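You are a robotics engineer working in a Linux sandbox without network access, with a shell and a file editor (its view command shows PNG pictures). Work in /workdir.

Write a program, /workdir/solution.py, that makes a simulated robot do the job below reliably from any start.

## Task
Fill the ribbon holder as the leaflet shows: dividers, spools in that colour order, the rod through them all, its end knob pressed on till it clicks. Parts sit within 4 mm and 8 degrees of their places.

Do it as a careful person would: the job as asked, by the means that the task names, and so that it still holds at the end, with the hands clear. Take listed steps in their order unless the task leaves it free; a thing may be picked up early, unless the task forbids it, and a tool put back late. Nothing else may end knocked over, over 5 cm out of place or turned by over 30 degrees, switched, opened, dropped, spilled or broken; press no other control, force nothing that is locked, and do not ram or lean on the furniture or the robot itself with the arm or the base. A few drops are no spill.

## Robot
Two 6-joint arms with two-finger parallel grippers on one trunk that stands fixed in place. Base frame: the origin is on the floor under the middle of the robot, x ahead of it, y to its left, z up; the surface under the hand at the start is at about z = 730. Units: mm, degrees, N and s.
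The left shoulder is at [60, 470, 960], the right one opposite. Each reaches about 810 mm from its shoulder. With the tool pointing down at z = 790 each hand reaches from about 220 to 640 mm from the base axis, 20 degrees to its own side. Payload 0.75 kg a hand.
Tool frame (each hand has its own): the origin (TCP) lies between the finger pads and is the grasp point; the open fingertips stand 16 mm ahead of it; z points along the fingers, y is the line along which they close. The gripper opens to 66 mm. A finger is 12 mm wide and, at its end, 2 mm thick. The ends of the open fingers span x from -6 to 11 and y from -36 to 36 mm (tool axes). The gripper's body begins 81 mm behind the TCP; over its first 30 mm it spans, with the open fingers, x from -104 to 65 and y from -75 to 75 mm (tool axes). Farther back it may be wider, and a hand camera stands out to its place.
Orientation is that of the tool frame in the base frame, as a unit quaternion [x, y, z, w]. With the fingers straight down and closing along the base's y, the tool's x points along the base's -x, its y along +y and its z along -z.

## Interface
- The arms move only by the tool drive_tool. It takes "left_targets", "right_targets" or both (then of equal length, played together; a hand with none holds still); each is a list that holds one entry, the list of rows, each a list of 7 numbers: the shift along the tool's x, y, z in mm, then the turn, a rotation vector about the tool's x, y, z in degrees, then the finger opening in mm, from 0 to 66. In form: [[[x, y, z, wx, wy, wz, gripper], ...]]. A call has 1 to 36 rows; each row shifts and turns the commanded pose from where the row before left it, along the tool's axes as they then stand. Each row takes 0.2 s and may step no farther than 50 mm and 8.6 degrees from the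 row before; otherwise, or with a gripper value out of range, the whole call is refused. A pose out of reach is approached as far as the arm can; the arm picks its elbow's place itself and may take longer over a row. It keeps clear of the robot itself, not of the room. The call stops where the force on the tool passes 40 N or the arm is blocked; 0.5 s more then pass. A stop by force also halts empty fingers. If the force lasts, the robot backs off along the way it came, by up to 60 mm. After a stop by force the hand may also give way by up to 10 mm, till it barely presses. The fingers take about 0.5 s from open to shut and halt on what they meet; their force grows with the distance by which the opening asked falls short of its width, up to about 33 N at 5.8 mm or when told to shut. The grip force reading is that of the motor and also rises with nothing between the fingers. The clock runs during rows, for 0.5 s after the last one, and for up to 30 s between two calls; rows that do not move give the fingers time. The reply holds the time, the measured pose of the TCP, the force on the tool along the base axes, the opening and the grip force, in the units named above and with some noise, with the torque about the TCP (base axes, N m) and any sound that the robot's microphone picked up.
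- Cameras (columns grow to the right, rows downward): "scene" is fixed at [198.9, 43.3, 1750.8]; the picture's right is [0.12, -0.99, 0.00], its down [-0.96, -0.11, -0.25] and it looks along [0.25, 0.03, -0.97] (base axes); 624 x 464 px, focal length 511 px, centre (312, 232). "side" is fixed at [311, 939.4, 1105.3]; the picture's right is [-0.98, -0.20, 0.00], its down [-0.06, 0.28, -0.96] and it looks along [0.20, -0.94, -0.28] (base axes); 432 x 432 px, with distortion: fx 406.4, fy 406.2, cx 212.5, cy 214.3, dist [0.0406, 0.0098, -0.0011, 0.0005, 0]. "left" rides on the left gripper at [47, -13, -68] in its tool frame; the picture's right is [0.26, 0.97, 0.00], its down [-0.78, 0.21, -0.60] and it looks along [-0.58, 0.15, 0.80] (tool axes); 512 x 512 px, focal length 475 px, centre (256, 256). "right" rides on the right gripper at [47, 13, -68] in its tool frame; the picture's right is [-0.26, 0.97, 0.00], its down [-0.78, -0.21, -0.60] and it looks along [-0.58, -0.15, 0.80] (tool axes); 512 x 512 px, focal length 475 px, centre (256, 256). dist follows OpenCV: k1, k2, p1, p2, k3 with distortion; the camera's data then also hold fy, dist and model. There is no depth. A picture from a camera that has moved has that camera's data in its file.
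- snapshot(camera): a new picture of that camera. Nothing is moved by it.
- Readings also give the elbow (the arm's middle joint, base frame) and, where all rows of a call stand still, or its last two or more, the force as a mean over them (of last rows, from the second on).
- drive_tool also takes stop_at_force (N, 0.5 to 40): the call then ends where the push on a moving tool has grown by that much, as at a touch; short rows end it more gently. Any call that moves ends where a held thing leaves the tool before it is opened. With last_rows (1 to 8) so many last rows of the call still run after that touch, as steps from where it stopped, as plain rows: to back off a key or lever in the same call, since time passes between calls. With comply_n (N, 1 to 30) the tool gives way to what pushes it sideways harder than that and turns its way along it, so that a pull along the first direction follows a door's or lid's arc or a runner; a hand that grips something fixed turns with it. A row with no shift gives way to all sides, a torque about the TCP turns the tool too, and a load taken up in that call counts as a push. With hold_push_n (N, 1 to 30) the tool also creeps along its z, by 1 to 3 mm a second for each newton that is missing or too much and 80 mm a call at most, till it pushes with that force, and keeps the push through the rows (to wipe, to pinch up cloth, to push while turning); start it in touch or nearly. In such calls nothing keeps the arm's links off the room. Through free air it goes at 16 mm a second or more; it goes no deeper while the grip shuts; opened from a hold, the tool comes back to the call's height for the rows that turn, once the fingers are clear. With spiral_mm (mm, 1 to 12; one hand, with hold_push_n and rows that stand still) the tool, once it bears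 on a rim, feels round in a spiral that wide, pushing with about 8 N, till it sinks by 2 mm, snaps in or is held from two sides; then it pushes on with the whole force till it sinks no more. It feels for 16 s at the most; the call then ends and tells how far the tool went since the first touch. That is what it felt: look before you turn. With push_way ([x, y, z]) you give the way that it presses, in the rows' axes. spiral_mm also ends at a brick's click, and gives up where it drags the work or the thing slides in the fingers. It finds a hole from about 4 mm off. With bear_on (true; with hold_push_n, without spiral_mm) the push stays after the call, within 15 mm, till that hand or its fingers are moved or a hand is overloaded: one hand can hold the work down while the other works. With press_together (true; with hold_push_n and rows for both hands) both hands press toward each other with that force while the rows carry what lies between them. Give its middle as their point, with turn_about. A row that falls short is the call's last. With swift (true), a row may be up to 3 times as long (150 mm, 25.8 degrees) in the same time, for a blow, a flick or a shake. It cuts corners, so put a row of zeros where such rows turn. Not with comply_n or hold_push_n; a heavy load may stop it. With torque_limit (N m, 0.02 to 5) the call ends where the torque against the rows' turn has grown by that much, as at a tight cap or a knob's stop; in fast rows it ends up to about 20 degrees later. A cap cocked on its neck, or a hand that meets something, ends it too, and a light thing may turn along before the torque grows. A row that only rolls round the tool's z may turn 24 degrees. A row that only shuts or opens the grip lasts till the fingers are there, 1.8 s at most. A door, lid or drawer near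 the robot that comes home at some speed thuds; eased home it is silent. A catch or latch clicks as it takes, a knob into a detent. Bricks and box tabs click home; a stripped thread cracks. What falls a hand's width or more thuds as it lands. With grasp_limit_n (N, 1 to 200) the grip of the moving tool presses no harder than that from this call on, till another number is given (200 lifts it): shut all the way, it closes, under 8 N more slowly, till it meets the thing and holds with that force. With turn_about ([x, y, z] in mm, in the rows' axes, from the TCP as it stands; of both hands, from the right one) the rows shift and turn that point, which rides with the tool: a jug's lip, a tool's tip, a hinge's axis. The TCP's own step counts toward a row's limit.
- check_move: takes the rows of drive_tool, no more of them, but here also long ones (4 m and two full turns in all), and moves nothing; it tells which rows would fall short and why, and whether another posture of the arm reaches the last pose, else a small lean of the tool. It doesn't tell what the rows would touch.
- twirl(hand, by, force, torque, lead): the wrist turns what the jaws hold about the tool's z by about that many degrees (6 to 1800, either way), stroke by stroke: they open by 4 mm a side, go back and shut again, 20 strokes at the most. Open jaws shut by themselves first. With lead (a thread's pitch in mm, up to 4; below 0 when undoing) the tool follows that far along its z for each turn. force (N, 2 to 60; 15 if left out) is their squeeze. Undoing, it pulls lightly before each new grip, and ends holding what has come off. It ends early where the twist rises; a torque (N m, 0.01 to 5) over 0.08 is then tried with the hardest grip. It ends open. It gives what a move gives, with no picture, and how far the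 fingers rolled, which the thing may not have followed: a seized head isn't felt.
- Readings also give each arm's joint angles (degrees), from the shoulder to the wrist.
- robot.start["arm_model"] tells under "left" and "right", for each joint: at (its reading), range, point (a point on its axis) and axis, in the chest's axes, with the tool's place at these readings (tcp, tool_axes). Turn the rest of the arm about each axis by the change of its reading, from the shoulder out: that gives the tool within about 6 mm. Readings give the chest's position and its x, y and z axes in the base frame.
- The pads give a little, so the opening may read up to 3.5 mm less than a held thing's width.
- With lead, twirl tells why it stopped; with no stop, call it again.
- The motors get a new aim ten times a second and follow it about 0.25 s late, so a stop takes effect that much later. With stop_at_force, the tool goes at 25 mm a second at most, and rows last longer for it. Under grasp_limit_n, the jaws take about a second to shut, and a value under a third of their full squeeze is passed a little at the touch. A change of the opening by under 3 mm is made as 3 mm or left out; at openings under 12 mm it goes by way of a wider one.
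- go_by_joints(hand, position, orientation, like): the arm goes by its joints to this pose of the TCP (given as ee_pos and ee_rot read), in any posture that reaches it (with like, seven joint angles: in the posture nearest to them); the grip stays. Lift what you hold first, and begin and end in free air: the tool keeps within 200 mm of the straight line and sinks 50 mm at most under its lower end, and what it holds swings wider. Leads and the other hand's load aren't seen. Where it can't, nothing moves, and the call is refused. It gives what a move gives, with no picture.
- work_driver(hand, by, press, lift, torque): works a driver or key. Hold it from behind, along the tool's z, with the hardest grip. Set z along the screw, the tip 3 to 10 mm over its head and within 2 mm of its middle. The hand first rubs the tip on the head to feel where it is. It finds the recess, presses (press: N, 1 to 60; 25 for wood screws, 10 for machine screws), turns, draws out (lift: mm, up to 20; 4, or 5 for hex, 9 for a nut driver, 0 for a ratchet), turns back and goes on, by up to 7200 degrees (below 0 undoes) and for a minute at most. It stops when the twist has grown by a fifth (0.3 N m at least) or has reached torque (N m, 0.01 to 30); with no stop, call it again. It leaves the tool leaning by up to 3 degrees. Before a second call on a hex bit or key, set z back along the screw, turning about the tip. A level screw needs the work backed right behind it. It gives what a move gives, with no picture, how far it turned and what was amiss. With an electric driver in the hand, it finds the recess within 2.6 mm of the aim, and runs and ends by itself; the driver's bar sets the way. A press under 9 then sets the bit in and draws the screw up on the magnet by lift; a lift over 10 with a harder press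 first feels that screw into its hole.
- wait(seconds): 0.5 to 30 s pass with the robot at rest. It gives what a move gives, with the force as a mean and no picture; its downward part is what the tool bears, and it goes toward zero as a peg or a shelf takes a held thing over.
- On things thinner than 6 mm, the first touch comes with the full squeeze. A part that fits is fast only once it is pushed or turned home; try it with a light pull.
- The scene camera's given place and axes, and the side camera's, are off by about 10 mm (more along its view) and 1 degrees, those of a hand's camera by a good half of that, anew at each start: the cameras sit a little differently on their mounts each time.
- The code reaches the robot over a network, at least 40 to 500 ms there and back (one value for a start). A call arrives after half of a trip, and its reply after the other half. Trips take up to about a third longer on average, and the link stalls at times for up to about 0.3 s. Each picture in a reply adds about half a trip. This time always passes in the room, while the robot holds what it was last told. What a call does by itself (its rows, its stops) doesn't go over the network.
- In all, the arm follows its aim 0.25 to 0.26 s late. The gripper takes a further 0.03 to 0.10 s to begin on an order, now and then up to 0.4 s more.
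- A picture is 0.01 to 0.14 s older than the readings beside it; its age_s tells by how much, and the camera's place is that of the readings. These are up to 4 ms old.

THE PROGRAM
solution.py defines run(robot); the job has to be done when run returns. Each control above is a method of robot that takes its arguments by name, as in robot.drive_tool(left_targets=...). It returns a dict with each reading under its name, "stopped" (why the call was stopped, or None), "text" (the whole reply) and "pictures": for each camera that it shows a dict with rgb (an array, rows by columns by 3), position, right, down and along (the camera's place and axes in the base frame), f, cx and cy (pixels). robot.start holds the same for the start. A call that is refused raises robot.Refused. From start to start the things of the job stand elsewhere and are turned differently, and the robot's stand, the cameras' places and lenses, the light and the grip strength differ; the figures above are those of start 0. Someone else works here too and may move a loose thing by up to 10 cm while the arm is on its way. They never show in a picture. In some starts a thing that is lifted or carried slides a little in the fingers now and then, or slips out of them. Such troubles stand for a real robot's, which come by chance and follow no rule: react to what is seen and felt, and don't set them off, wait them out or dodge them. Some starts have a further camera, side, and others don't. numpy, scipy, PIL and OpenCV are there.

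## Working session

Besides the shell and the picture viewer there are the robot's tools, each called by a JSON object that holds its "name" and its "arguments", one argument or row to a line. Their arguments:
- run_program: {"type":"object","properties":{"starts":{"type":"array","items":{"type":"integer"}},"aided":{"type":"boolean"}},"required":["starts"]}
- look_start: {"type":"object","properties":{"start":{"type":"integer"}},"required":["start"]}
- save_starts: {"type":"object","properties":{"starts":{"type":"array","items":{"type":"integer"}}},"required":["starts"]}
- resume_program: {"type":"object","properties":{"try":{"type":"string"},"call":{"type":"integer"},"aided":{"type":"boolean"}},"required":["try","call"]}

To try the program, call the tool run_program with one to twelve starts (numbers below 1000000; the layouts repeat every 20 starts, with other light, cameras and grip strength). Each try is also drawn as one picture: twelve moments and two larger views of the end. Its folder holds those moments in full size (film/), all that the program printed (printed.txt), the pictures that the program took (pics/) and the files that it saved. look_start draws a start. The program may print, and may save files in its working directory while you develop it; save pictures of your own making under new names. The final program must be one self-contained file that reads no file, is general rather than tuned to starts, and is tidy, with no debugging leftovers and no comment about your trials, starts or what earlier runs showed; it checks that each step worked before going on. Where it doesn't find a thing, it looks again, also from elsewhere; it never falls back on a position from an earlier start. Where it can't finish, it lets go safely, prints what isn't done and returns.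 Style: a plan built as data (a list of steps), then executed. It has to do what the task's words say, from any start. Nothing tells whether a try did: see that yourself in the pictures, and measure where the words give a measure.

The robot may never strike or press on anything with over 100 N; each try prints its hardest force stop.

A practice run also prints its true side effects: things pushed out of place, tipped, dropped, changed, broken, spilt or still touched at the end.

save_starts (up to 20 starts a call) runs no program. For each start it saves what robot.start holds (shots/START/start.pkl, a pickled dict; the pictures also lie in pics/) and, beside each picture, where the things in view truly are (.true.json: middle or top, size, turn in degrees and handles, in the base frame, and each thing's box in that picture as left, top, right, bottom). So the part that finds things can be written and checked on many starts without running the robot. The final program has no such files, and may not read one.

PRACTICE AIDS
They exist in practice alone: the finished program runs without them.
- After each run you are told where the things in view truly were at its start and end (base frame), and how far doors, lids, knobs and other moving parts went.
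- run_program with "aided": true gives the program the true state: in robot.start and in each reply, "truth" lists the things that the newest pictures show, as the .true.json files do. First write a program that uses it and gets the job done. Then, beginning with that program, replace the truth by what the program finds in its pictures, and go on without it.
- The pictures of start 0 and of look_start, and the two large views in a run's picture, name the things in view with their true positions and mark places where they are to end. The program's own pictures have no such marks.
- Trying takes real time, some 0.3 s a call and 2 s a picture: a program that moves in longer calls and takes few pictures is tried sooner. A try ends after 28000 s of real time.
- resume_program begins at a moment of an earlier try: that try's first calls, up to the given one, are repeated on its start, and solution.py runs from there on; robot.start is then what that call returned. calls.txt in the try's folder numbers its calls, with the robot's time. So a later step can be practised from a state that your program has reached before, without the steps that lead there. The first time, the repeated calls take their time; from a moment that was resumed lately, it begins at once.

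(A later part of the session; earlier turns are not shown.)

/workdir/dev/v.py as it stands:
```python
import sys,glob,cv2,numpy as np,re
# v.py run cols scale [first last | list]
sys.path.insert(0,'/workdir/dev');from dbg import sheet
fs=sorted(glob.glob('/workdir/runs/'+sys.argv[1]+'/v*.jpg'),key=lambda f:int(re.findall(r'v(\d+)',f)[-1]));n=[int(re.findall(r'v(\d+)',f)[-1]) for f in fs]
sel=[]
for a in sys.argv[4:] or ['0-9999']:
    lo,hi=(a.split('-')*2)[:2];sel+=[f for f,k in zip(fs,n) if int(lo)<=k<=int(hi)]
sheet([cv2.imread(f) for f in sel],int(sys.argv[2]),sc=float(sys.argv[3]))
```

```bash
cd /workdir; for s in 12 10; do echo == $s; awk '/CHECKPOINT both/{f=1} f' runs/021_start$s/dev.txt | grep -v ' look ' | cut -c1-230 | head -60; done; cat runs/022_start10/dev.txt | cut -c1-200 | head -24
```

```text
== 12
[c430 t733] CHECKPOINT both
[c436 t738]   before [ 0.6 -2.7 15.2  0.3 -0.7  0.1] rod [-0.9 -2.4  0.1  0.2 -0.2  0.3]
[c437 t740]   KNOB [0. 0.] out 13.2 [-4.7 -8.2  9.6 -0.5  0.5  0.2] rod [ 2.   1.3  0.9 -0.1 -0.4  0.8] [-5.7 -9.6  4.9]
[c443 t746]   before [-0.  -2.3 16.2 -0.1 -0.1 -0.1] rod [-0.2 -1.4  0.7 -0.   0.   0. ]
[c444 t748]   KNOB [-0.2 -0.2] out 12.8 [-5.8 -8.5 11.1 -0.8  0.5  0.2] rod [ 1.   0.4  0.5  0.2 -0.2 -0. ] [ -7.1 -11.3   6.2]
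[c450 t754]   before [-0.5 -3.2 16.3  0.1  0.1  0.1] rod [ 0.2  0.2 -0.2  0.1 -0.2  0. ]
[c451 t756]   KNOB [0.5 0. ] out 10.9 [-4.9 -7.3  9.7 -0.5  0.4  0.2] rod [-0.4  1.5 -1.   0.1 -0.   0.3] [ -6.9 -11.8   5.9]
[c457 t762]   before [-0.3 -2.4 15.   0.1 -0.2  0.2] rod [ 0.1  1.5 -0.7  0.2  0.1 -0.1]
[c458 t765]   KNOB [-0.6  0.5] out 9.6 [-4.2 -6.7  9.2 -0.5  0.2  0.4] rod [ 1.3  1.9 -0.7  0.3  0.1 -0. ] [ -8.  -10.5   5.4]
[c464 t770]   before [-3.5  1.9 15.7 -0.1  0.2 -0.2] rod [ 0.5  1.8 -0.7  0.3 -0.  -0.4]
[c465 t773]   KNOB [ 0.2 -1.1] out 8.8 [-6.1 -4.3  7.8 -0.3  0.4  0.1] rod [ 1.4  2.8  0.3  0.4 -0.1  0.3] [-7.1 -9.7  4.7]
[c471 t778]   before [-1.2 -2.9 14.  -0.2  0.1  0.3] rod [-0.   1.6  0.5  0.2 -0.3 -0.3]
[c472 t780]   KNOB [0.7 1.2] out 8.4 [-3.5 -6.8  8.9 -0.7  0.4  0.4] rod [-0.5  1.1 -0.1  0.2 -0.   0.1] [ -8.1 -10.2   5.8]
[c478 t786]   before [ 3.9 -2.3 13.6 -0.  -0.5  0.3] rod [-0.4  0.9 -0.2  0.4  0.1 -0.1]
[c479 t788]   KNOB [-1.6 -0.4] out 8.2 [-3.2 -5.6  8.2 -0.5  0.1  0.2] rod [ 1.2  0.9 -0.1 -0.  -0.1  0.1] [ -7.  -10.9   6.1]
[c485 t794]   before [-2.6 -4.6 14.9  1.3 -1.   0.4] rod [ 1.8  0.4 -0.6  0.1 -0.1 -0.8]
[c486 t796]   KNOB [ 1.7 -0.9] out 8.5 [-4.5 -7.2  8.3 -0.4 -0.  -0.1] rod [ 1.4  0.7 -0.2  0.1 -0.1 -0.6] [ -6.8 -10.3   5. ]
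[c492 t802]   before [-1.2  2.3 17.   0.3  0.  -0.6] rod [-1.2  0.9 -0.3  0.1  0.2  0.3]
[c493 t804]   KNOB [-0.7  2. ] out 0.7 [ 0.6 -1.2  2.2  0.1 -0.1  0. ] rod [-1.  -0.7  0.3  0.1 -0.1  0.5] [-7.7 -7.4  4.3]
[c493 t804] CHECKPOINT touch
[c494 t806]   PRESS 9  [-0.7 -1.6  0.1 -0.1  0.1 -0. ] [-0.3  0.3  0.1 -0.1  0.2  0. ] closed 1.9 [-2.3  8.5 -3.2] [-1.2 -9.4 -1.4]
[c495 t807]   PRESS 12  [-0.2 -1.3  0.4  0.1  0.1  0.1] [ 0.5  0.5  1.3 -0.1  0.   0.1] closed 1.8 [-5.5 10.9 -2.8] [ -2.2 -15.2  -1.6]
[c496 t809]   PRESS 15  [ 0.4 -0.8  1.  -0.   0.   0.2] [ 1.5  1.   3.   0.2 -0.5  0.2] closed 1.7 [-5.8 14.9 -2.2] [  1.3 -13.9  -2.4]
[c497 t810]   PRESS 18  [ 0.9 -0.4  1.2  0.  -0.1  0.2] [ 2.   1.3  4.5  0.6 -0.5 -0. ] closed 1.6 [-5.3 17.3 -0.7] [  3.7 -13.3  -3. ]
[c498 t812]   PRESS 21  [ 0.7 -0.8  1.9 -0.1 -0.1 -0.1] [ 2.   0.7  3.6  0.4 -0.3 -0.1] closed 1.5 [-6.1 19.  -1.5] [  4.1 -15.5  -3.6]
[c499 t813]   TEXT stopped in row 3 (right hand): the arm was blocked; the commanded pose is now the measured one ['stops so far: 1', 'stopped in row 3 (right hand): the arm was blocked; the commanded pose is now the measured one'
[c500 t814]   TEXT None ['stops so far: 1']
[c501 t814]   TEXT None ['stops so far: 1']
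[c501 t814]   PRESS 24  [ 1.2 -1.6  1.9 -0.1 -0.4 -0.4] [ 1.1  0.8  2.7  0.2  0.2 -0.2] closed 2.4 [ 3.8 -0.9 -2.1] [-0.5  0.7 -2.6]
[c502 t816]   TEXT stopped in row 4 (right hand): the arm was blocked; the commanded pose is now the measured one ['stops so far: 2', 'stopped in row 4 (right hand): the arm was blocked; the commanded pose is now the measured one'
[c503 t817]   TEXT None ['stops so far: 2']
[c504 t818]   TEXT None ['stops so far: 2']
[c504 t818]   PRESS 27  [ 0.9 -1.7  1.8 -0.1 -0.3 -0. ] [ 1.4  0.7  3.   0.1 -0.5  0.2] closed 2.4 [ 1.3  0.6 -2.6] [ 3.9  3.7 -5. ]
[c505 t820]   TEXT stopped in row 4 (right hand): the arm was blocked; the commanded pose is now the measured one ['stops so far: 3', 'stopped in row 4 (right hand): the arm was blocked; the commanded pose is now the measured one'
[c506 t820]   TEXT None ['stops so far: 3']
[c507 t821]   TEXT None ['stops so far: 3']
[c507 t821]   PRESS 30  [ 1.3 -2.   1.5 -0.1 -0.5 -0.4] [-1.1  0.  -0.2  0.1  0.2  0.1] closed 2.2 [ 0.8  0.2 -1. ] [ 2.   2.9 -3.5]
[c508 t823]   TEXT stopped in row 4 (right hand): the arm was blocked; the commanded pose is now the measured one ['stops so far: 4', 'stopped in row 4 (right hand): the arm was blocked; the commanded pose is now the measured one'
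[c509 t824]   TEXT None ['stops so far: 4']
[c510 t824]   TEXT None ['stops so far: 4']
[c510 t824]   PRESS 33  [ 0.5 -2.2  1.7 -0.1 -0.4 -0.6] [-2.2 -0.1 -1.   0.1  0.6 -0.1] closed 2.3 [ 1.8 -0.2 -1.1] [ 1.7  2.1 -2. ]
[c511 t826]   TEXT stopped in row 4 (right hand): the arm was blocked; the commanded pose is now the measured one ['stops so far: 5', 'stopped in row 4 (right hand): the arm was blocked; the commanded pose is now the measured one'
[c512 t827]   TEXT None ['stops so far: 5']
[c513 t828]   TEXT None ['stops so far: 5']
[c513 t828]   PRESS 36  [ 0.5 -1.3  1.1  0.1 -0.3 -0.2] [-1.5  0.3 -0.2 -0.3  0.3  0.2] closed 1.7 [ 1.1 -0.3 -1.2] [-2.9 -2.3 -0.6]
[c514 t829]   TEXT None ['stops so far: 5']
[c514 t829]   eased [ 0.4 -1.6  1.4  0.  -0.2 -0.1] [-1.6  1.   1.2 -0.  -0.2  0.3]
[c515 t832]   TEXT None ['stops so far: 5']
[c516 t833]   TEXT None ['stops so far: 5']
[c517 t834]   TEXT None ['stops so far: 5']
[c518 t835]   TEXT None ['stops so far: 5']
[c518 t835] TROUBLE press the knob on till it clicks the knob did not click
[c519 t842]   TEXT None ['stops so far: 5']
[c520 t842]   TEXT None ['stops so far: 5']
[c521 t843]   TEXT None ['stops so far: 5']
[c522 t850]   TEXT None ['stops so far: 5']
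[c523 t851]   TEXT None ['stops so far: 5']
[c524 t852]   TEXT None ['stops so far: 5']
[c525 t852] find_holder [7.1 5.3 0.8 0.  0.  2.7] 0.86262053
[c526 t860]   TEXT None ['stops so far: 5']
== 10
[c294 t502] CHECKPOINT both
[c300 t508]   before [ 1.9 -1.5 15.8  0.  -0.   0.2] rod [-0.5 -2.7 -0.7 -0.1 -0.4  0.8]
[c301 t511]   KNOB [0. 0.] out 14.8 [-0.1 -7.5 11.7 -1.1  0.2 -0. ] rod [ 2.5  0.4  0.6 -0.  -0.1  1. ] [-4.9 -7.2  4.3]
[c307 t517]   before [ 2.3 -2.8 15.3  0.1 -0.1  0.1] rod [-0.1  1.5  0.3  0.2 -0.1  0.5]
[c308 t520]   KNOB [-0.2 -0.2] out 10.4 [-0.4 -6.7 11.  -0.9 -0.   0.3] rod [ 0.3  0.9 -0.   0.1 -0.2  0.4] [-5.9 -7.2  3.7]
[c314 t526]   before [ 1.1 -3.1 16.1 -0.2 -0.3  0.1] rod [-1.2  1.9 -0.1  0.1 -0.1  0.8]
[c315 t529]   KNOB [0.5 0. ] out 10.1 [-0.6 -6.8 11.  -0.8  0.1  0.4] rod [-0.2  1.   0.1  0.2 -0.2  0.7] [-5.3 -7.5  4.7]
[c321 t535]   before [ 0.8 -0.7 15.9 -0.1 -0.2  0.1] rod [-0.7  1.2 -0.3  0.3 -0.   0.9]
[c322 t538]   KNOB [-0.6  0.5] out 2.4 [ 0.4 -0.6  3.7 -0.4  0.1  0.4] rod [-0.5 -0.1  0.   0.3 -0.1  0.7] [-4.  -4.2  3.1]
[c322 t538] CHECKPOINT touch
[c323 t539]   PRESS 9  [ 0.1 -0.4  0.5 -0.2  0.1  0.2] [ 0.5  0.2  0.1  0.   0.1 -0.1] closed 0.6 [ 2.5  6.9 -3.2] [ 2.  -6.8 -3.8]
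[c324 t541]   PRESS 12  [-0.1 -0.4  0.5  0.1 -0.   0.3] [ 0.8  0.4  0.4  0.  -0.4 -0. ] closed 0.8 [ 2.8  8.4 -2.8] [  1.4 -10.4  -3.2]
[c325 t542]   PRESS 15  [-0.  -0.9  1.  -0.  -0.2  0. ] [ 0.3  0.3  0.5 -0.1  0.1 -0. ] closed 1.2 [ 2.7 11.9 -2.7] [  2.3 -12.4  -3.8]
[c326 t544]   PRESS 18  [ 0.2 -1.2  1.5 -0.2 -0.2 -0.3] [0.3 0.6 1.1 0.1 0.1 0. ] closed 1.8 [ 1.2 16.7 -3.5] [ -1.2 -18.5  -3.2]
[c327 t546]   TEXT None ['heard: snap']
[c327 t546]   PRESS 21 snap [ 0.6 -1.4  2.3 -0.3 -0.3 -0. ] [ 1.2  0.7  1.7  0.2 -0.4  0.1] closed 2.1 [-1.9 20.8 -2.3] [  2.9 -18.6  -3.5]
[c328 t547]   eased [ 0.5 -2.6  2.5 -0.3 -0.2  0. ] [ 1.5  0.3  1.4  0.1 -0.1 -0. ]
[c335 t555] SEATED knob [-0.3 -0.5  0.8  0.2  0.3  0. ] 62 0.87621146 holder [ 6.6  1.5  0.8  0.   0.  -1. ]
[c335 t555] CHECKPOINT fit_knob
[c341 t574] CHECKPOINT stand_clear
[c294 t502] RESUMED 021_start10/cp_both.pkl
[c295 t502]   look r n341 sup0.90 dtool [ 0.6  1.7 -0.7  0.1 -0.   0. ] board:233/0.87 holder:87/0.94 purple:21/1.00 HELD 40/0.93 [-0.  -0.1  0.   0.2 -0.   0. ]
[c296 t505] move miss [-0.5 -0.3 -1.  -0.1 -0.1  0. ] c-q [ -17. -195.  -12.   -4.   24.   23.] raw-q [ -1.  -6.  -8. -15.   2.   7.]
[c297 t506] wait miss [-0.5 -0.3 -0.8 -0.1 -0.1  0. ] c-q [ -16. -192.  -14.   -2.   23.   21.] raw-q [  0.  -3.   0. -13.   1.   5.]
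[c298 t507] again miss [-0.5 -0.4 -0.6 -0.1 -0.1  0. ] c-q [ -14. -188.  -16.    1.   23.   19.] raw-q [  2.  -9.  -2. -11.   1.   2.]
[c299 t508] joints miss [-0.6 -0.4 -0.5 -0.1 -0.1  0.1] c-q [ -14. -188.  -10.   19.   18.    6.] raw-q [ 2. -9.  5.  8. -4. -0.]
[c300 t510] move miss [ 0.8 -0.3  0.7  0.  -0.2 -0.3] c-q [ 17. -25. -85. -10.   7.  33.] raw-q [ -4.   5. -15. -15.   4.  22.]
[c301 t511] wait miss [ 1.  -0.2  0.7  0.  -0.2 -0.3] c-q [ 17. -28. -79.  -8.   7.  28.] raw-q [ -4.   3. -19. -13.   4.  18.]
[c302 t512] again miss [ 1.2 -0.1  0.7  0.  -0.3 -0.2] c-q [ 18. -32. -67.   7.   1.  28.] raw-q [-3.  8. -7.  2. -1. 18.]
[c303 t513] joints miss [ 1.3 -0.1  0.7  0.  -0.3 -0.2] c-q [ 19. -33. -64.   8.   1.  26.] raw-q [-3.  7. -4.  3. -2. 16.]
[c304 t515] move miss [ 1.4 -0.1  0.6  0.  -0.3 -0.2] c-q [ 20. -35. -62.  11.   0.  24.] raw-q [-3.  0. -0.  9. -5.  2.]
[c305 t516] wait miss [ 1.5  0.   0.5  0.  -0.3 -0.2] c-q [ 19. -38. -58.  11.   1.  23.] raw-q [-3. -2.  3.  9. -4.  1.]
[c306 t517] again miss [ 1.7  0.1  0.5  0.  -0.3 -0.2] c-q [ 19. -40. -52.  13.   1.  19.] raw-q [-4.  5. -1. 11. -4. -3.]
[c307 t518] joints miss [ 1.7  0.2  0.4  0.  -0.3 -0.2] c-q [ 17. -42. -51.  12.   1.  19.] raw-q [ 5.  3.  1. 10. -4. -2.]
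[c308 t520] move miss [ 0.9 -0.5  0.1  0.  -0.2 -0.2] c-q [ 22. -39. -75. -17.  -1.  44.] raw-q [-4. -1. -1.  3.  1.  1.]
[c309 t521] wait miss [ 1.1 -0.4  0.2  0.  -0.2 -0.2] c-q [ 22. -39. -70. -14.  -1.  38.] raw-q [-4. -2.  4.  7. -9. -5.]
[c310 t522] again miss [ 1.3 -0.3  0.2  0.  -0.2 -0.2] c-q [ 21. -42. -64. -11.  -1.  34.] raw-q [-4. -4.  0.  9. -9. -9.]
[c311 t523] joints miss [ 1.3 -0.2  0.1  0.  -0.4 -0.2] c-q [ 18. -39. -75. -34.  10.  60.] raw-q [ -8.  -1. -10. -14.   2.  17.]
[c312 t525] move miss [ 0.2  0.5 -1.1  0.  -0.1 -0.2] c-q [ -24. -204.   -6.  -39.   31.   24.] raw-q [ -3.   5.  -5. -11.   2.  18.]
[c313 t527] wait miss [ 0.4 -0.2 -0.5  0.1 -0.1 -0.4] c-q [ -13. -195.  -19.  -52.   23.   38.] raw-q [ -1.   4. -19. -24.   4.  32.]
[c314 t528] again miss [ 0.3 -0.2 -0.3  0.1 -0.1 -0.4] c-q [ -14. -191.  -22.  -52.   23.   37.] raw-q [ -2.   8. -22. -24.   4.  31.]
[c315 t529] joints miss [ 0.3 -0.2 -0.   0.1  0.  -0.2] c-q [ -12. -191.   -8.  -20.   14.    7.] raw-q [ 0. -3.  2.  8. -5.  2.]
[c316 t531] move miss [ 0.5 -0.1  0.7 -0.2 -0.  -0.1] c-q [ 11. -21. -69.  44.  14. -24.] raw-q [  3.  -0.  -9. -11.  -4.  10.]
[c317 t532] wait miss [ 0.7  0.   0.7 -0.2 -0.  -0.1] c-q [ 11. -23. -64.  46.  14. -28.] raw-q [ 3. -2. -3. -9. -4.  5.]
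```

```bash
cd /workdir; ls runs/021_start12 | grep -v '^v' | head -40; ls runs/021_start12/film; python3 dev/v.py 021_start12 4 0.7 428-450
```

```text
calls.txt
cp_both.pkl
cp_fit_knob.pkl
cp_get_ready.pkl
cp_lay_spoolgreen.pkl
cp_lay_spoolorange.pkl
cp_lay_spoolpurple.pkl
cp_lay_spoolred.pkl
cp_lay_spoolyellow.pkl
cp_slot_divider0.pkl
cp_slot_divider1.pkl
cp_slot_divider2.pkl
cp_slot_divider3.pkl
cp_stand_clear.pkl
cp_thread_rod.pkl
cp_touch.pkl
dev.txt
film
film.png
joints.txt
pics
printed.txt
solution.py
00_0s.png
01_35s.png
02_77s.png
03_114s.png
04_167s.png
05_236s.png
06_341s.png
07_472s.png
08_659s.png
09_749s.png
10_852s.png
11_965s.png
```

View /workdir/tmp/a.png

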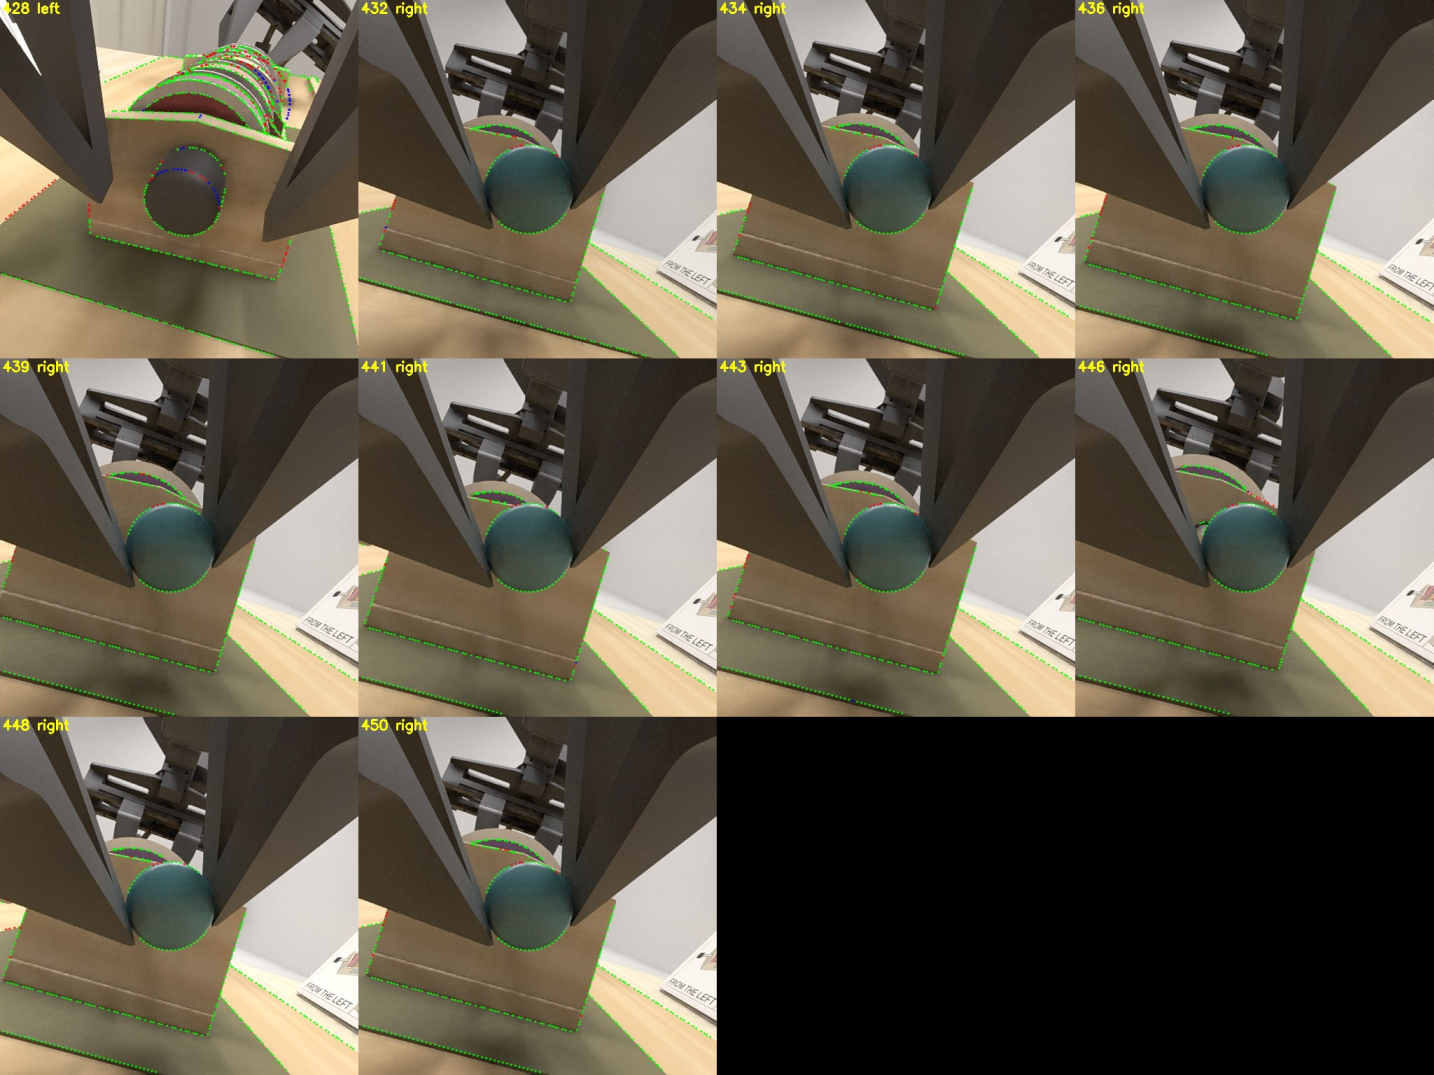

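View /workdir/runs/021_start12/film.png

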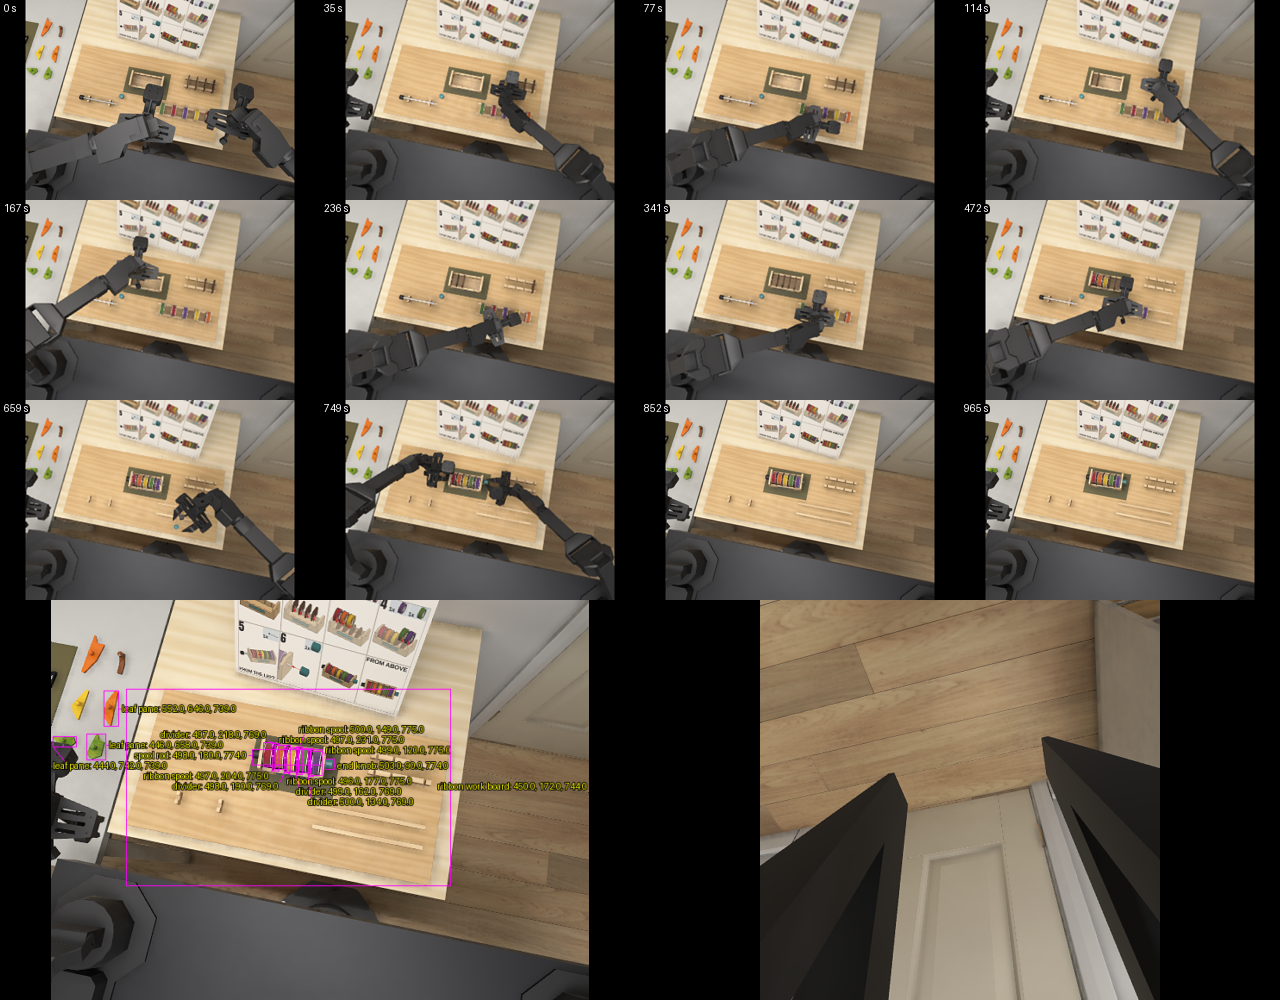

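```bash
cd /workdir; grep -l -E "press_together|hold_push_n|spiral_mm" dev/*.py runs/*/solution.py; for f in e9 e10 e11 e12; do echo "## $f"; cat dev/$f.py; done | cut -c1-220
```

```text
dev/e7.py
runs/009_start0/solution.py
runs/009_start12/solution.py
## e9

def run(robot):
    robot = Rec(robot)
    bench = Bench(robot); OUT=[]
    for arm in bench.arms: arm.base=inv(shift(490,122,739))
    L=bench.left; bench.park(bench.right)
    def gj(q):
        T=L.chain.forward(q)[0]
        r=robot.go_by_joints(hand='left',position=T[:3,3].tolist(),orientation=Rotation.from_matrix(T[:3,:3]).as_quat().tolist(),like=np.insert(q,2,0).tolist())
        L.take(r);L.aim=T;L.command=q
    def go(tag, *cmds):
        for q in cmds:
            try: gj(q)
            except robot.Refused as e: say('refused',e)
        r=L.reply
        OUT.append(dict(tag=tag,cmd=L.command,q=L.joints,raw=np.array(r['left_joint angles'])[Chain.REAL],p=r['left_ee_pos'],aim=L.aim,F=np.r_[L.force,r['left_torque']],t=r['clock']))
    try:
        pose=shift(0,0,150)@turn(y=-10)@DOWN
        L.approach(pose); q0=L.joints_for(pose,L.joints)
        for j,step,n in ((0,.04,15),(1,.15,20),(2,.1,15),(3,.1,12),(4,.1,12),(5,.1,12)):
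            e=np.eye(6)[j]
            go('pre',q0-4*e,q0)
            for k in range(1,n+1): go('J%d+'%(j+1),q0+e*step*k)
            for k in range(1,n+1): go('J%d-'%(j+1),q0+e*step*(n-k))
        for name,d in (('z',(0,0,-1)),('x',(1,0,0))):
            d=np.array(d,float)
            go('pre',*[L.joints_for(shift(*(d*s))@pose,q0) for s in (-40,0)])
            for k in range(1,21): go(name,L.joints_for(shift(*(d*.6*k))@pose,q0))
            for k in range(4):
                L.drive([L.command]); go(name+'still')
    finally: pickle.dump((OUT,L.chain.__dict__),open('out.pkl','wb'))
## e10

def sync(arm, q=None):
    q = arm.joints if q is None else q
    T=arm.chain.forward(q)[0]
    r=arm.robot.go_by_joints(hand=arm.side,position=T[:3,3].tolist(),orientation=Rotation.from_matrix(T[:3,:3]).as_quat().tolist(),like=np.insert(q,2,0).tolist())
    arm.take(r);arm.aim=T;arm.command=q
def holder_truth(bench):
    r=bench.robot.snapshot(camera='side') if 'side' in bench.robot.start['pictures'] else bench.robot.snapshot(camera='scene')
    return [(t.get('centre'),t.get('yaw')) for t in r['truth'] if t['name']=='ribbon holder']
def run(robot):
    robot = Rec(robot)
    bench = Bench(robot); OUT=[]
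    L,R=bench.arms
    for arm in bench.arms:
        arm.calibrate(Picture(robot.start['pictures'][arm.side])); sync(arm)
        arm.lag={1: np.r_[-0.15, 0.3, 0.0, -0.1, -0.2, -0.2], -1: np.r_[0.15, 2.0, 0.6, 0.25, 0.3, 0.2]}
    bench.find_board()
    say([t for t in robot.start['truth'] if t['name']=='ribbon holder'])
    L.travel(bench.vantage(L, np.array([-20, 0, 0.]), 280)); bench.look(L)
    def rec(tag):
        r=L.reply
        OUT.append(dict(tag=tag,cmd=L.command,q=L.joints,raw=np.array(r['left_joint angles'])[Chain.REAL],tool=L.tool,F=np.r_[L.force,r['left_torque']],t=r['clock']))
    try:
        L.opening=0
        pose=shift(-100,40,16+6)@turn(y=-10)@DOWN
        L.travel(shift(z=30)@pose); bench.look(L); L.approach(pose)
        c0=L.command; Jz=np.linalg.solve(L.forward(L.joints)[1],[0,0,-1,0,0,0])
        for d in [0,3,6,9,12,15,18,22,26,30,26,22,18,12,6,0]:
            s=L.drive([c0+Jz*d]*4); rec('press'); say('press',d,P(L.tool)[:3],L.force,L.joints-L.command)
            if s or L.force[2]>30: break
        L.move((shift(z=60)@L.tool,FAST))
        pose=shift(0,76+10,16+38)@turn(y=-10)@DOWN
        L.travel(shift(z=30)@pose); bench.look(L); L.approach(pose); say(holder_truth(bench))
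        c0=L.command; Jy=np.linalg.solve(L.forward(L.joints)[1],[0,-1,0,0,0,0])
        for d in [0,3,6,9,12,15,18,21,24,28]:
            s=L.drive([c0+Jy*d]*4); rec('push'); say('push',d,P(L.tool)[:3],L.force,L.joints-L.command, holder_truth(bench) if d>8 and d%2==0 else '')
            if s or abs(L.force[1])>25 or L.tool[1,3]<70: break
        L.drive([c0]); L.move((shift(0,10,80)@L.tool,FAST)); sync(L)
        rng=np.random.default_rng(0)
        q0=L.joints_for(shift(0,14,110)@turn(y=-10)@DOWN,L.joints)
        pats={'slow':(.8,[1,1,.7,.42,.18,0]),'one':(.8,[1,1,0]),'two':(1.5,[1,1,.4,0]),'big':(2.5,[1,1,.6,.3,.1,0]),'bigone':(2.5,[1,1,0]),'ring':(1.5,[1,-.7,.5,-.35,.2,-.1,0])}
        for name,(amp,prof) in pats.items():
            w=np.array([1,1,1,1,-1,1.])*amp+[0,1.8,.5,.3,-.3,.3]
            for k in range(12):
                q=q0+rng.uniform(-.4,.4,6)
                L.drive([q-w*s for s in prof]); rec(name)
    finally: pickle.dump((OUT,L.chain.__dict__),open('out.pkl','wb'))
    bench.park(L)
## e11

def sync(arm, q=None):
    q = arm.joints if q is None else q
    T=arm.chain.forward(q)[0]
    r=arm.robot.go_by_joints(hand=arm.side,position=T[:3,3].tolist(),orientation=Rotation.from_matrix(T[:3,:3]).as_quat().tolist(),like=np.insert(q,2,0).tolist())
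    arm.take(r);arm.aim=T;arm.command=q
def run(robot):
    robot = Rec(robot)
    bench = Bench(robot); OUT=[]; rng=np.random.default_rng(1)
    for arm in bench.arms:
        arm.base=np.eye(4); sync(arm)
    def rec(arm,tag,w):
        r=arm.reply
        OUT.append(dict(side=arm.side,tag=tag,w=w,cmd=arm.command,q=arm.joints,raw=np.array(r[arm.side+'_joint angles'])[Chain.REAL],F=np.r_[arm.force,r[arm.side+'_torque']],t=r['clock']))
    try:
      for arm,s in zip(bench.arms,(1,-1)):
        other=bench.arms[s>0]
        other.move((shift(270,-500*s,980)@DOWN,FAST),free=False)
        n=0
        while n<14:
            pose=shift(rng.uniform(260,580),s*rng.uniform(-60,430),rng.uniform(860,900))@turn(z=rng.uniform(-30,30))@turn(y=-rng.uniform(0,35))@DOWN
            q0=arm.joints_for(pose)
            if q0 is None: continue
            n+=1
            arm.move((pose,FAST),free=False)
            for k in range(3):
                w=rng.choice([-1,1],6); w[1:3]=(1,1) if k==0 else w[1:3]
                c=q0-np.array([0,1.2,.3,0,0,0])+w*np.array([.15,.9,.2,.15,.2,.2])
                a=w*np.array([1.2,3.,1.6,1.4,1.4,1.4])
                arm.drive([c-a*x for x in (.5,1,1,.7,.45,.26,.12,.04,0)]); rec(arm,'go',w)
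                if k==0:
                    J=np.linalg.solve(arm.chain.forward(q0)[1],[0,0,-1,0,0,0])
                    arm.drive([c+J*d for d in (1,2.2,3.4,4.4,5)]); rec(arm,'down',w)
    finally: pickle.dump((OUT,[a.chain.__dict__ for a in bench.arms]),open('out.pkl','wb'))
## e12

def run(robot):
    robot = Rec(robot); DEV['keep'] = 1
    bench = begin(robot); L, R = bench.arms
    part = bench.dividers[0]
    relay(bench, part)
    pick(bench, L, part, lean_for(L, part, [part.pose, shift(0, -42, 9)]))
    checkpoint(bench, 'held')
    for rep in range(2):
      for gy in GROOVES:
        for mode in ('plain', 'wind', 'sweep'):
            goal = lambda z, x=0, y=0: bench.holder.pose @ shift(x, gy + y, HOLDER_SIDE + z) @ inv(L.hold)
            where = lambda: P(inv(bench.holder.pose @ shift(0, gy, HOLDER_SIDE)) @ L.tool @ L.hold)
            L.move((shift(z=max(0, 12 - where()[2])) @ L.tool, 8), (goal(12, 3, -6), FAST), (goal(6), FAST)); bench.look(L); say('over', gy, mode, where(), L.force)
            t0 = DEV['t']; trim = np.zeros(2)
            for k in range(6):
                x, y = -trim
                if mode == 'plain':
                    L.move((goal(5, x, y), 6), (goal(-5, x, y), 3), free=False)
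                elif mode == 'wind':
                    L.move((goal(9, x - 5, y - 2), 8), (goal(5, x - 1.5, y - .6), 3), (goal(2.5, x, y), 2), (goal(-5, x, y), 2.5), free=False)
                else:
                    s = (-1) ** k
                    L.move((goal(6, x, y + 2 * s), 6), (goal(-3, x, y + 2 * s), 3), (goal(-4, x, y - 4 * s), 1.5), (goal(-5, x, y), 2), free=False)
                w = where(); say('  peck', w, L.force)
                if w[2] < -2: break
                trim += .4 * (w[:2] * [1, mode != 'sweep'])
            bench.look(L); say('RESULT', mode, k + 1, w[2] < -2, 'time %.0f' % (DEV['t'] - t0), where(), P(bench.holder.pose))
            if w[2] < -2 and rep == 0 and mode == 'plain':
                L.move((goal(-19), 4), free=False); say('  floor', where(), L.force); bench.look(L)
```

```bash
cd /workdir; for s in 0 5 12; do echo == $s; awk '/CHECKPOINT touch/{f=1} f' runs/021_start$s/dev.txt | grep -E 'PRESS|KNOB|heard|SEATED|before' | cut -c1-260 | tail -22; done
```

```text
== 0
[c419 t648]   PRESS 9  [ 0.2  0.2  0.2  0.1 -0.1  0.2] [ 0.5  0.5  0.5  0.  -0.  -0.1] closed 0.3 [-0.1  8.6 -0.3] [-1.6 -9.7 -1.4]
[c420 t649]   PRESS 12  [ 0.2  0.3  0.4  0.1 -0.1  0.2] [ 0.6  0.8  1.   0.1 -0.1  0. ] closed 0.5 [-1.4 11.1 -0.5] [ 4.7 -7.1 -4.2]
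[c421 t651]   PRESS 15  [ 0.   0.3  0.6 -0.   0.   0.2] [ 0.2  0.7  0.9 -0.   0.2 -0.1] closed 0.4 [-3.2 14.1 -2.6] [  1.2 -12.1  -3.2]
[c422 t652]   PRESS 18  [ 0.5  0.1  1.3 -0.2  0.   0.2] [ 1.   1.   1.8  0.1 -0.2  0.1] closed 0.9 [-6.  19.9 -1.2] [  4.4 -14.6  -3.8]
[c423 t654]   PRESS 21  [ 1.   0.1  1.8 -0.2  0.1  0.2] [ 1.7  1.   2.6  0.2 -0.7  0.2] closed 0.9 [-2.1 20.  -2. ] [  6.2 -14.3  -5. ]
[c426 t657]   PRESS 24  [ 1.3  0.3  1.7 -0.1 -0.   0.2] [ 0.9 -0.6  1.   0.1 -0.1  0.1] closed -0.9 [ 2.9  0.  -2.6] [-0.5 -0.4 -1.2]
[c429 t660]   PRESS 27  [ 1.3 -0.2  1.3 -0.1 -0.2  0.1] [-1.3 -1.  -0.2  0.2  0.5 -0.3] closed -0.7 [ 2.7 -0.7 -2.6] [-0.3 -0.4 -0.6]
[c432 t664]   PRESS 30  [ 1.   0.1  0.9 -0.1 -0.4 -0.1] [-0.7 -0.2  1.  -0.5  0.3  0. ] closed -0.3 [ 1.8 -0.9 -2.4] [-1.2  0.3 -1.4]
[c433 t665]   TEXT stopped in row 4 (left hand): the arm was blocked (hand on something outside); the commanded pose is now the measured one ['heard: snap', 'stops so far: 4', 'stopped in row 4 (left hand): the arm was blocked (hand on something outside); the 
[c435 t667]   PRESS 33 snap [-0.8 -0.8  0.5  0.   0.5  0.7] [ 0.3  0.8  3.3  0.6 -0.3  0.2] closed 1.6 [-0.4 -1.1 -3. ] [-1.9 -2.2 -0.4]
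[c443 t675] SEATED knob [-0.2  0.2  1.1 -0.4 -0.  -0. ] 45 0.7256283 holder [-1.5  0.1  0.8  0.   0.   1. ]
== 5
[c402 t683]   PRESS 9  [-0.2  0.2  0.3  0.   0.2  0.1] [ 0.1  0.4  0.4 -0.1 -0.2  0.1] closed 0.2 [-2.3  8.5 -0.6] [ 4.9 -4.2 -5. ]
[c403 t685]   PRESS 12  [0.2 0.5 0.5 0.  0.  0.2] [ 0.3  0.5  1.1  0.2 -0.4  0.2] closed 0.0 [ 1.8 10.9 -3.2] [ 4.2 -7.9 -4.3]
[c404 t686]   PRESS 15  [ 0.2  0.4  0.7 -0.1 -0.   0.2] [ 0.5  0.5  1.1  0.  -0.  -0.3] closed 0.1 [-0.7 13.  -2.1] [  0.9 -12.8  -3.7]
[c405 t688]   PRESS 18  [ 0.5  0.3  1.1  0.1 -0.1  0.2] [-0.3  0.4  1.5  0.1  0.   0.1] closed 0.1 [-4.4 19.9 -2.3] [  1.7 -16.5  -3.7]
[c406 t689]   PRESS 21  [ 1.4  0.2  1.3 -0.1 -0.6 -0.5] [-0.2  0.3  1.8 -0.   0.   0.1] closed 0.2 [-1.2 19.6 -0.8] [ -2.  -20.3  -4. ]
[c407 t691]   PRESS 24  [ 1.5 -0.   1.6 -0.1 -0.6 -0.4] [ 0.1  0.6  2.4 -0.   0.2  0. ] closed 0.7 [-3.3 24.3 -1.1] [ -0.8 -23.8  -3.1]
[c408 t693]   TEXT stopped in row 4 (left hand): the arm was blocked (hand on something outside); the commanded pose is now the measured one ['heard: snap', 'stops so far: 1', 'stopped in row 4 (left hand): the arm was blocked (hand on something outside); the 
[c410 t695]   PRESS 27 snap [ 1.1 -1.   1.3 -0.   0.   0.2] [ 1.2  2.7  3.7  0.3 -1.   0.3] closed 3.7 [-1.7  0.4 -2. ] [ 1.7  0.2 -2.2]
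[c418 t703] SEATED knob [-0.2  0.3  1.3 -0.4  0.1  0. ] 59 0.86440676 holder [ 3.2  1.1  0.8  0.   0.  -0.6]
== 12
[c495 t807]   PRESS 12  [-0.2 -1.3  0.4  0.1  0.1  0.1] [ 0.5  0.5  1.3 -0.1  0.   0.1] closed 1.8 [-5.5 10.9 -2.8] [ -2.2 -15.2  -1.6]
[c496 t809]   PRESS 15  [ 0.4 -0.8  1.  -0.   0.   0.2] [ 1.5  1.   3.   0.2 -0.5  0.2] closed 1.7 [-5.8 14.9 -2.2] [  1.3 -13.9  -2.4]
[c497 t810]   PRESS 18  [ 0.9 -0.4  1.2  0.  -0.1  0.2] [ 2.   1.3  4.5  0.6 -0.5 -0. ] closed 1.6 [-5.3 17.3 -0.7] [  3.7 -13.3  -3. ]
[c498 t812]   PRESS 21  [ 0.7 -0.8  1.9 -0.1 -0.1 -0.1] [ 2.   0.7  3.6  0.4 -0.3 -0.1] closed 1.5 [-6.1 19.  -1.5] [  4.1 -15.5  -3.6]
[c501 t814]   PRESS 24  [ 1.2 -1.6  1.9 -0.1 -0.4 -0.4] [ 1.1  0.8  2.7  0.2  0.2 -0.2] closed 2.4 [ 3.8 -0.9 -2.1] [-0.5  0.7 -2.6]
[c504 t818]   PRESS 27  [ 0.9 -1.7  1.8 -0.1 -0.3 -0. ] [ 1.4  0.7  3.   0.1 -0.5  0.2] closed 2.4 [ 1.3  0.6 -2.6] [ 3.9  3.7 -5. ]
[c507 t821]   PRESS 30  [ 1.3 -2.   1.5 -0.1 -0.5 -0.4] [-1.1  0.  -0.2  0.1  0.2  0.1] closed 2.2 [ 0.8  0.2 -1. ] [ 2.   2.9 -3.5]
[c510 t824]   PRESS 33  [ 0.5 -2.2  1.7 -0.1 -0.4 -0.6] [-2.2 -0.1 -1.   0.1  0.6 -0.1] closed 2.3 [ 1.8 -0.2 -1.1] [ 1.7  2.1 -2. ]
[c513 t828]   PRESS 36  [ 0.5 -1.3  1.1  0.1 -0.3 -0.2] [-1.5  0.3 -0.2 -0.3  0.3  0.2] closed 1.7 [ 1.1 -0.3 -1.2] [-2.9 -2.3 -0.6]
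[c560 t918]   before [ 0.9 -1.4 15.1  0.2 -2.6  0.2] rod [-0.9 -2.8 -0.6  0.3 -0.  -0.7]
[c561 t920]   KNOB [0. 0.] out 4.4 [-0.9 -1.3  4.2 -0.  -0.3  0. ] rod [ 0.6 -2.4 -1.   0.1  0.2 -0.3] [-7.1 -8.8  5.2]
[c562 t922]   PRESS 9  [-0.1  0.7  0.1 -0.   0.2 -0. ] [ 0.3  0.6  0.6  0.2 -0.4 -0.1] closed -0.2 [-0.1  8.2 -2.5] [ 9.   0.3 -7.1]
[c563 t923]   PRESS 12  [ 0.3  0.4  0.3  0.  -0.3 -0.4] [-0.6 -0.   0.6  0.1  0.4  0.1] closed -0.4 [-0.4 11.2 -1.7] [  1.4 -10.8  -3.3]
[c564 t925]   PRESS 15  [ 0.3  0.6  0.4 -0.   0.   0.2] [ 1.   0.   2.1  0.  -0.3  0.2] closed -0.6 [-1.8 14.7 -1.9] [  5.5 -10.7  -3.5]
[c565 t926]   PRESS 18  [ 1.   0.6  0.6  0.  -0.3  0.2] [ 2.1  0.1  3.2  0.3 -0.3  0. ] closed -0.6 [-0.1 16.6 -2.8] [  6.1 -11.4  -5. ]
[c566 t927]   PRESS 21  [ 0.5  0.3  1.  -0.1 -0.   0.3] [ 2.2 -0.1  3.1  0.2 -0.2 -0.2] closed -0.5 [ 0.7 19.6 -2.2] [  9.8 -12.1  -6.3]
[c569 t930]   PRESS 24  [ 0.5 -0.3  0.9 -0.1  0.1 -0. ] [ 1.2 -0.1  2.   0.1  0.4 -0.2] closed 0.1 [ 1.3  0.7 -0.1] [-2.9 -2.3 -1.4]
[c572 t934]   PRESS 27  [ 1.2  0.1  1.1 -0.2 -0.2 -0. ] [ 1.6  0.6  3.2  0.2 -0.6  0.3] closed 0.5 [ 2.3 -1.  -0.3] [-1.4 -1.8 -0.5]
[c575 t937]   PRESS 30  [ 1.6 -0.   1.6 -0.1 -0.3 -0.4] [ 0.5  0.2  2.2  0.2 -0.4 -0.1] closed 0.3 [ 2.2  0.1 -0.5] [ 1.   1.5 -3. ]
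[c576 t938]   TEXT stopped in row 4 (right hand): the arm was blocked; the commanded pose is now the measured one ['heard: snap', 'stops so far: 9', 'stopped in row 4 (right hand): the arm was blocked; the commanded pose is now the measured one']
[c578 t940]   PRESS 33 snap [ 0.8 -1.6  1.3 -0.2 -0.5 -0.4] [-1.7  0.6  0.6  0.3  0.9 -0.6] closed 2.3 [ 2.2 -0.1 -0.6] [ 0.1 -0.7 -1.5]
[c586 t948] SEATED knob [-0.7 -0.3  0.2 -0.4 -0.5  0. ] 55 0.7818182 holder [7.4 4.3 0.8 0.  0.  3. ]
```

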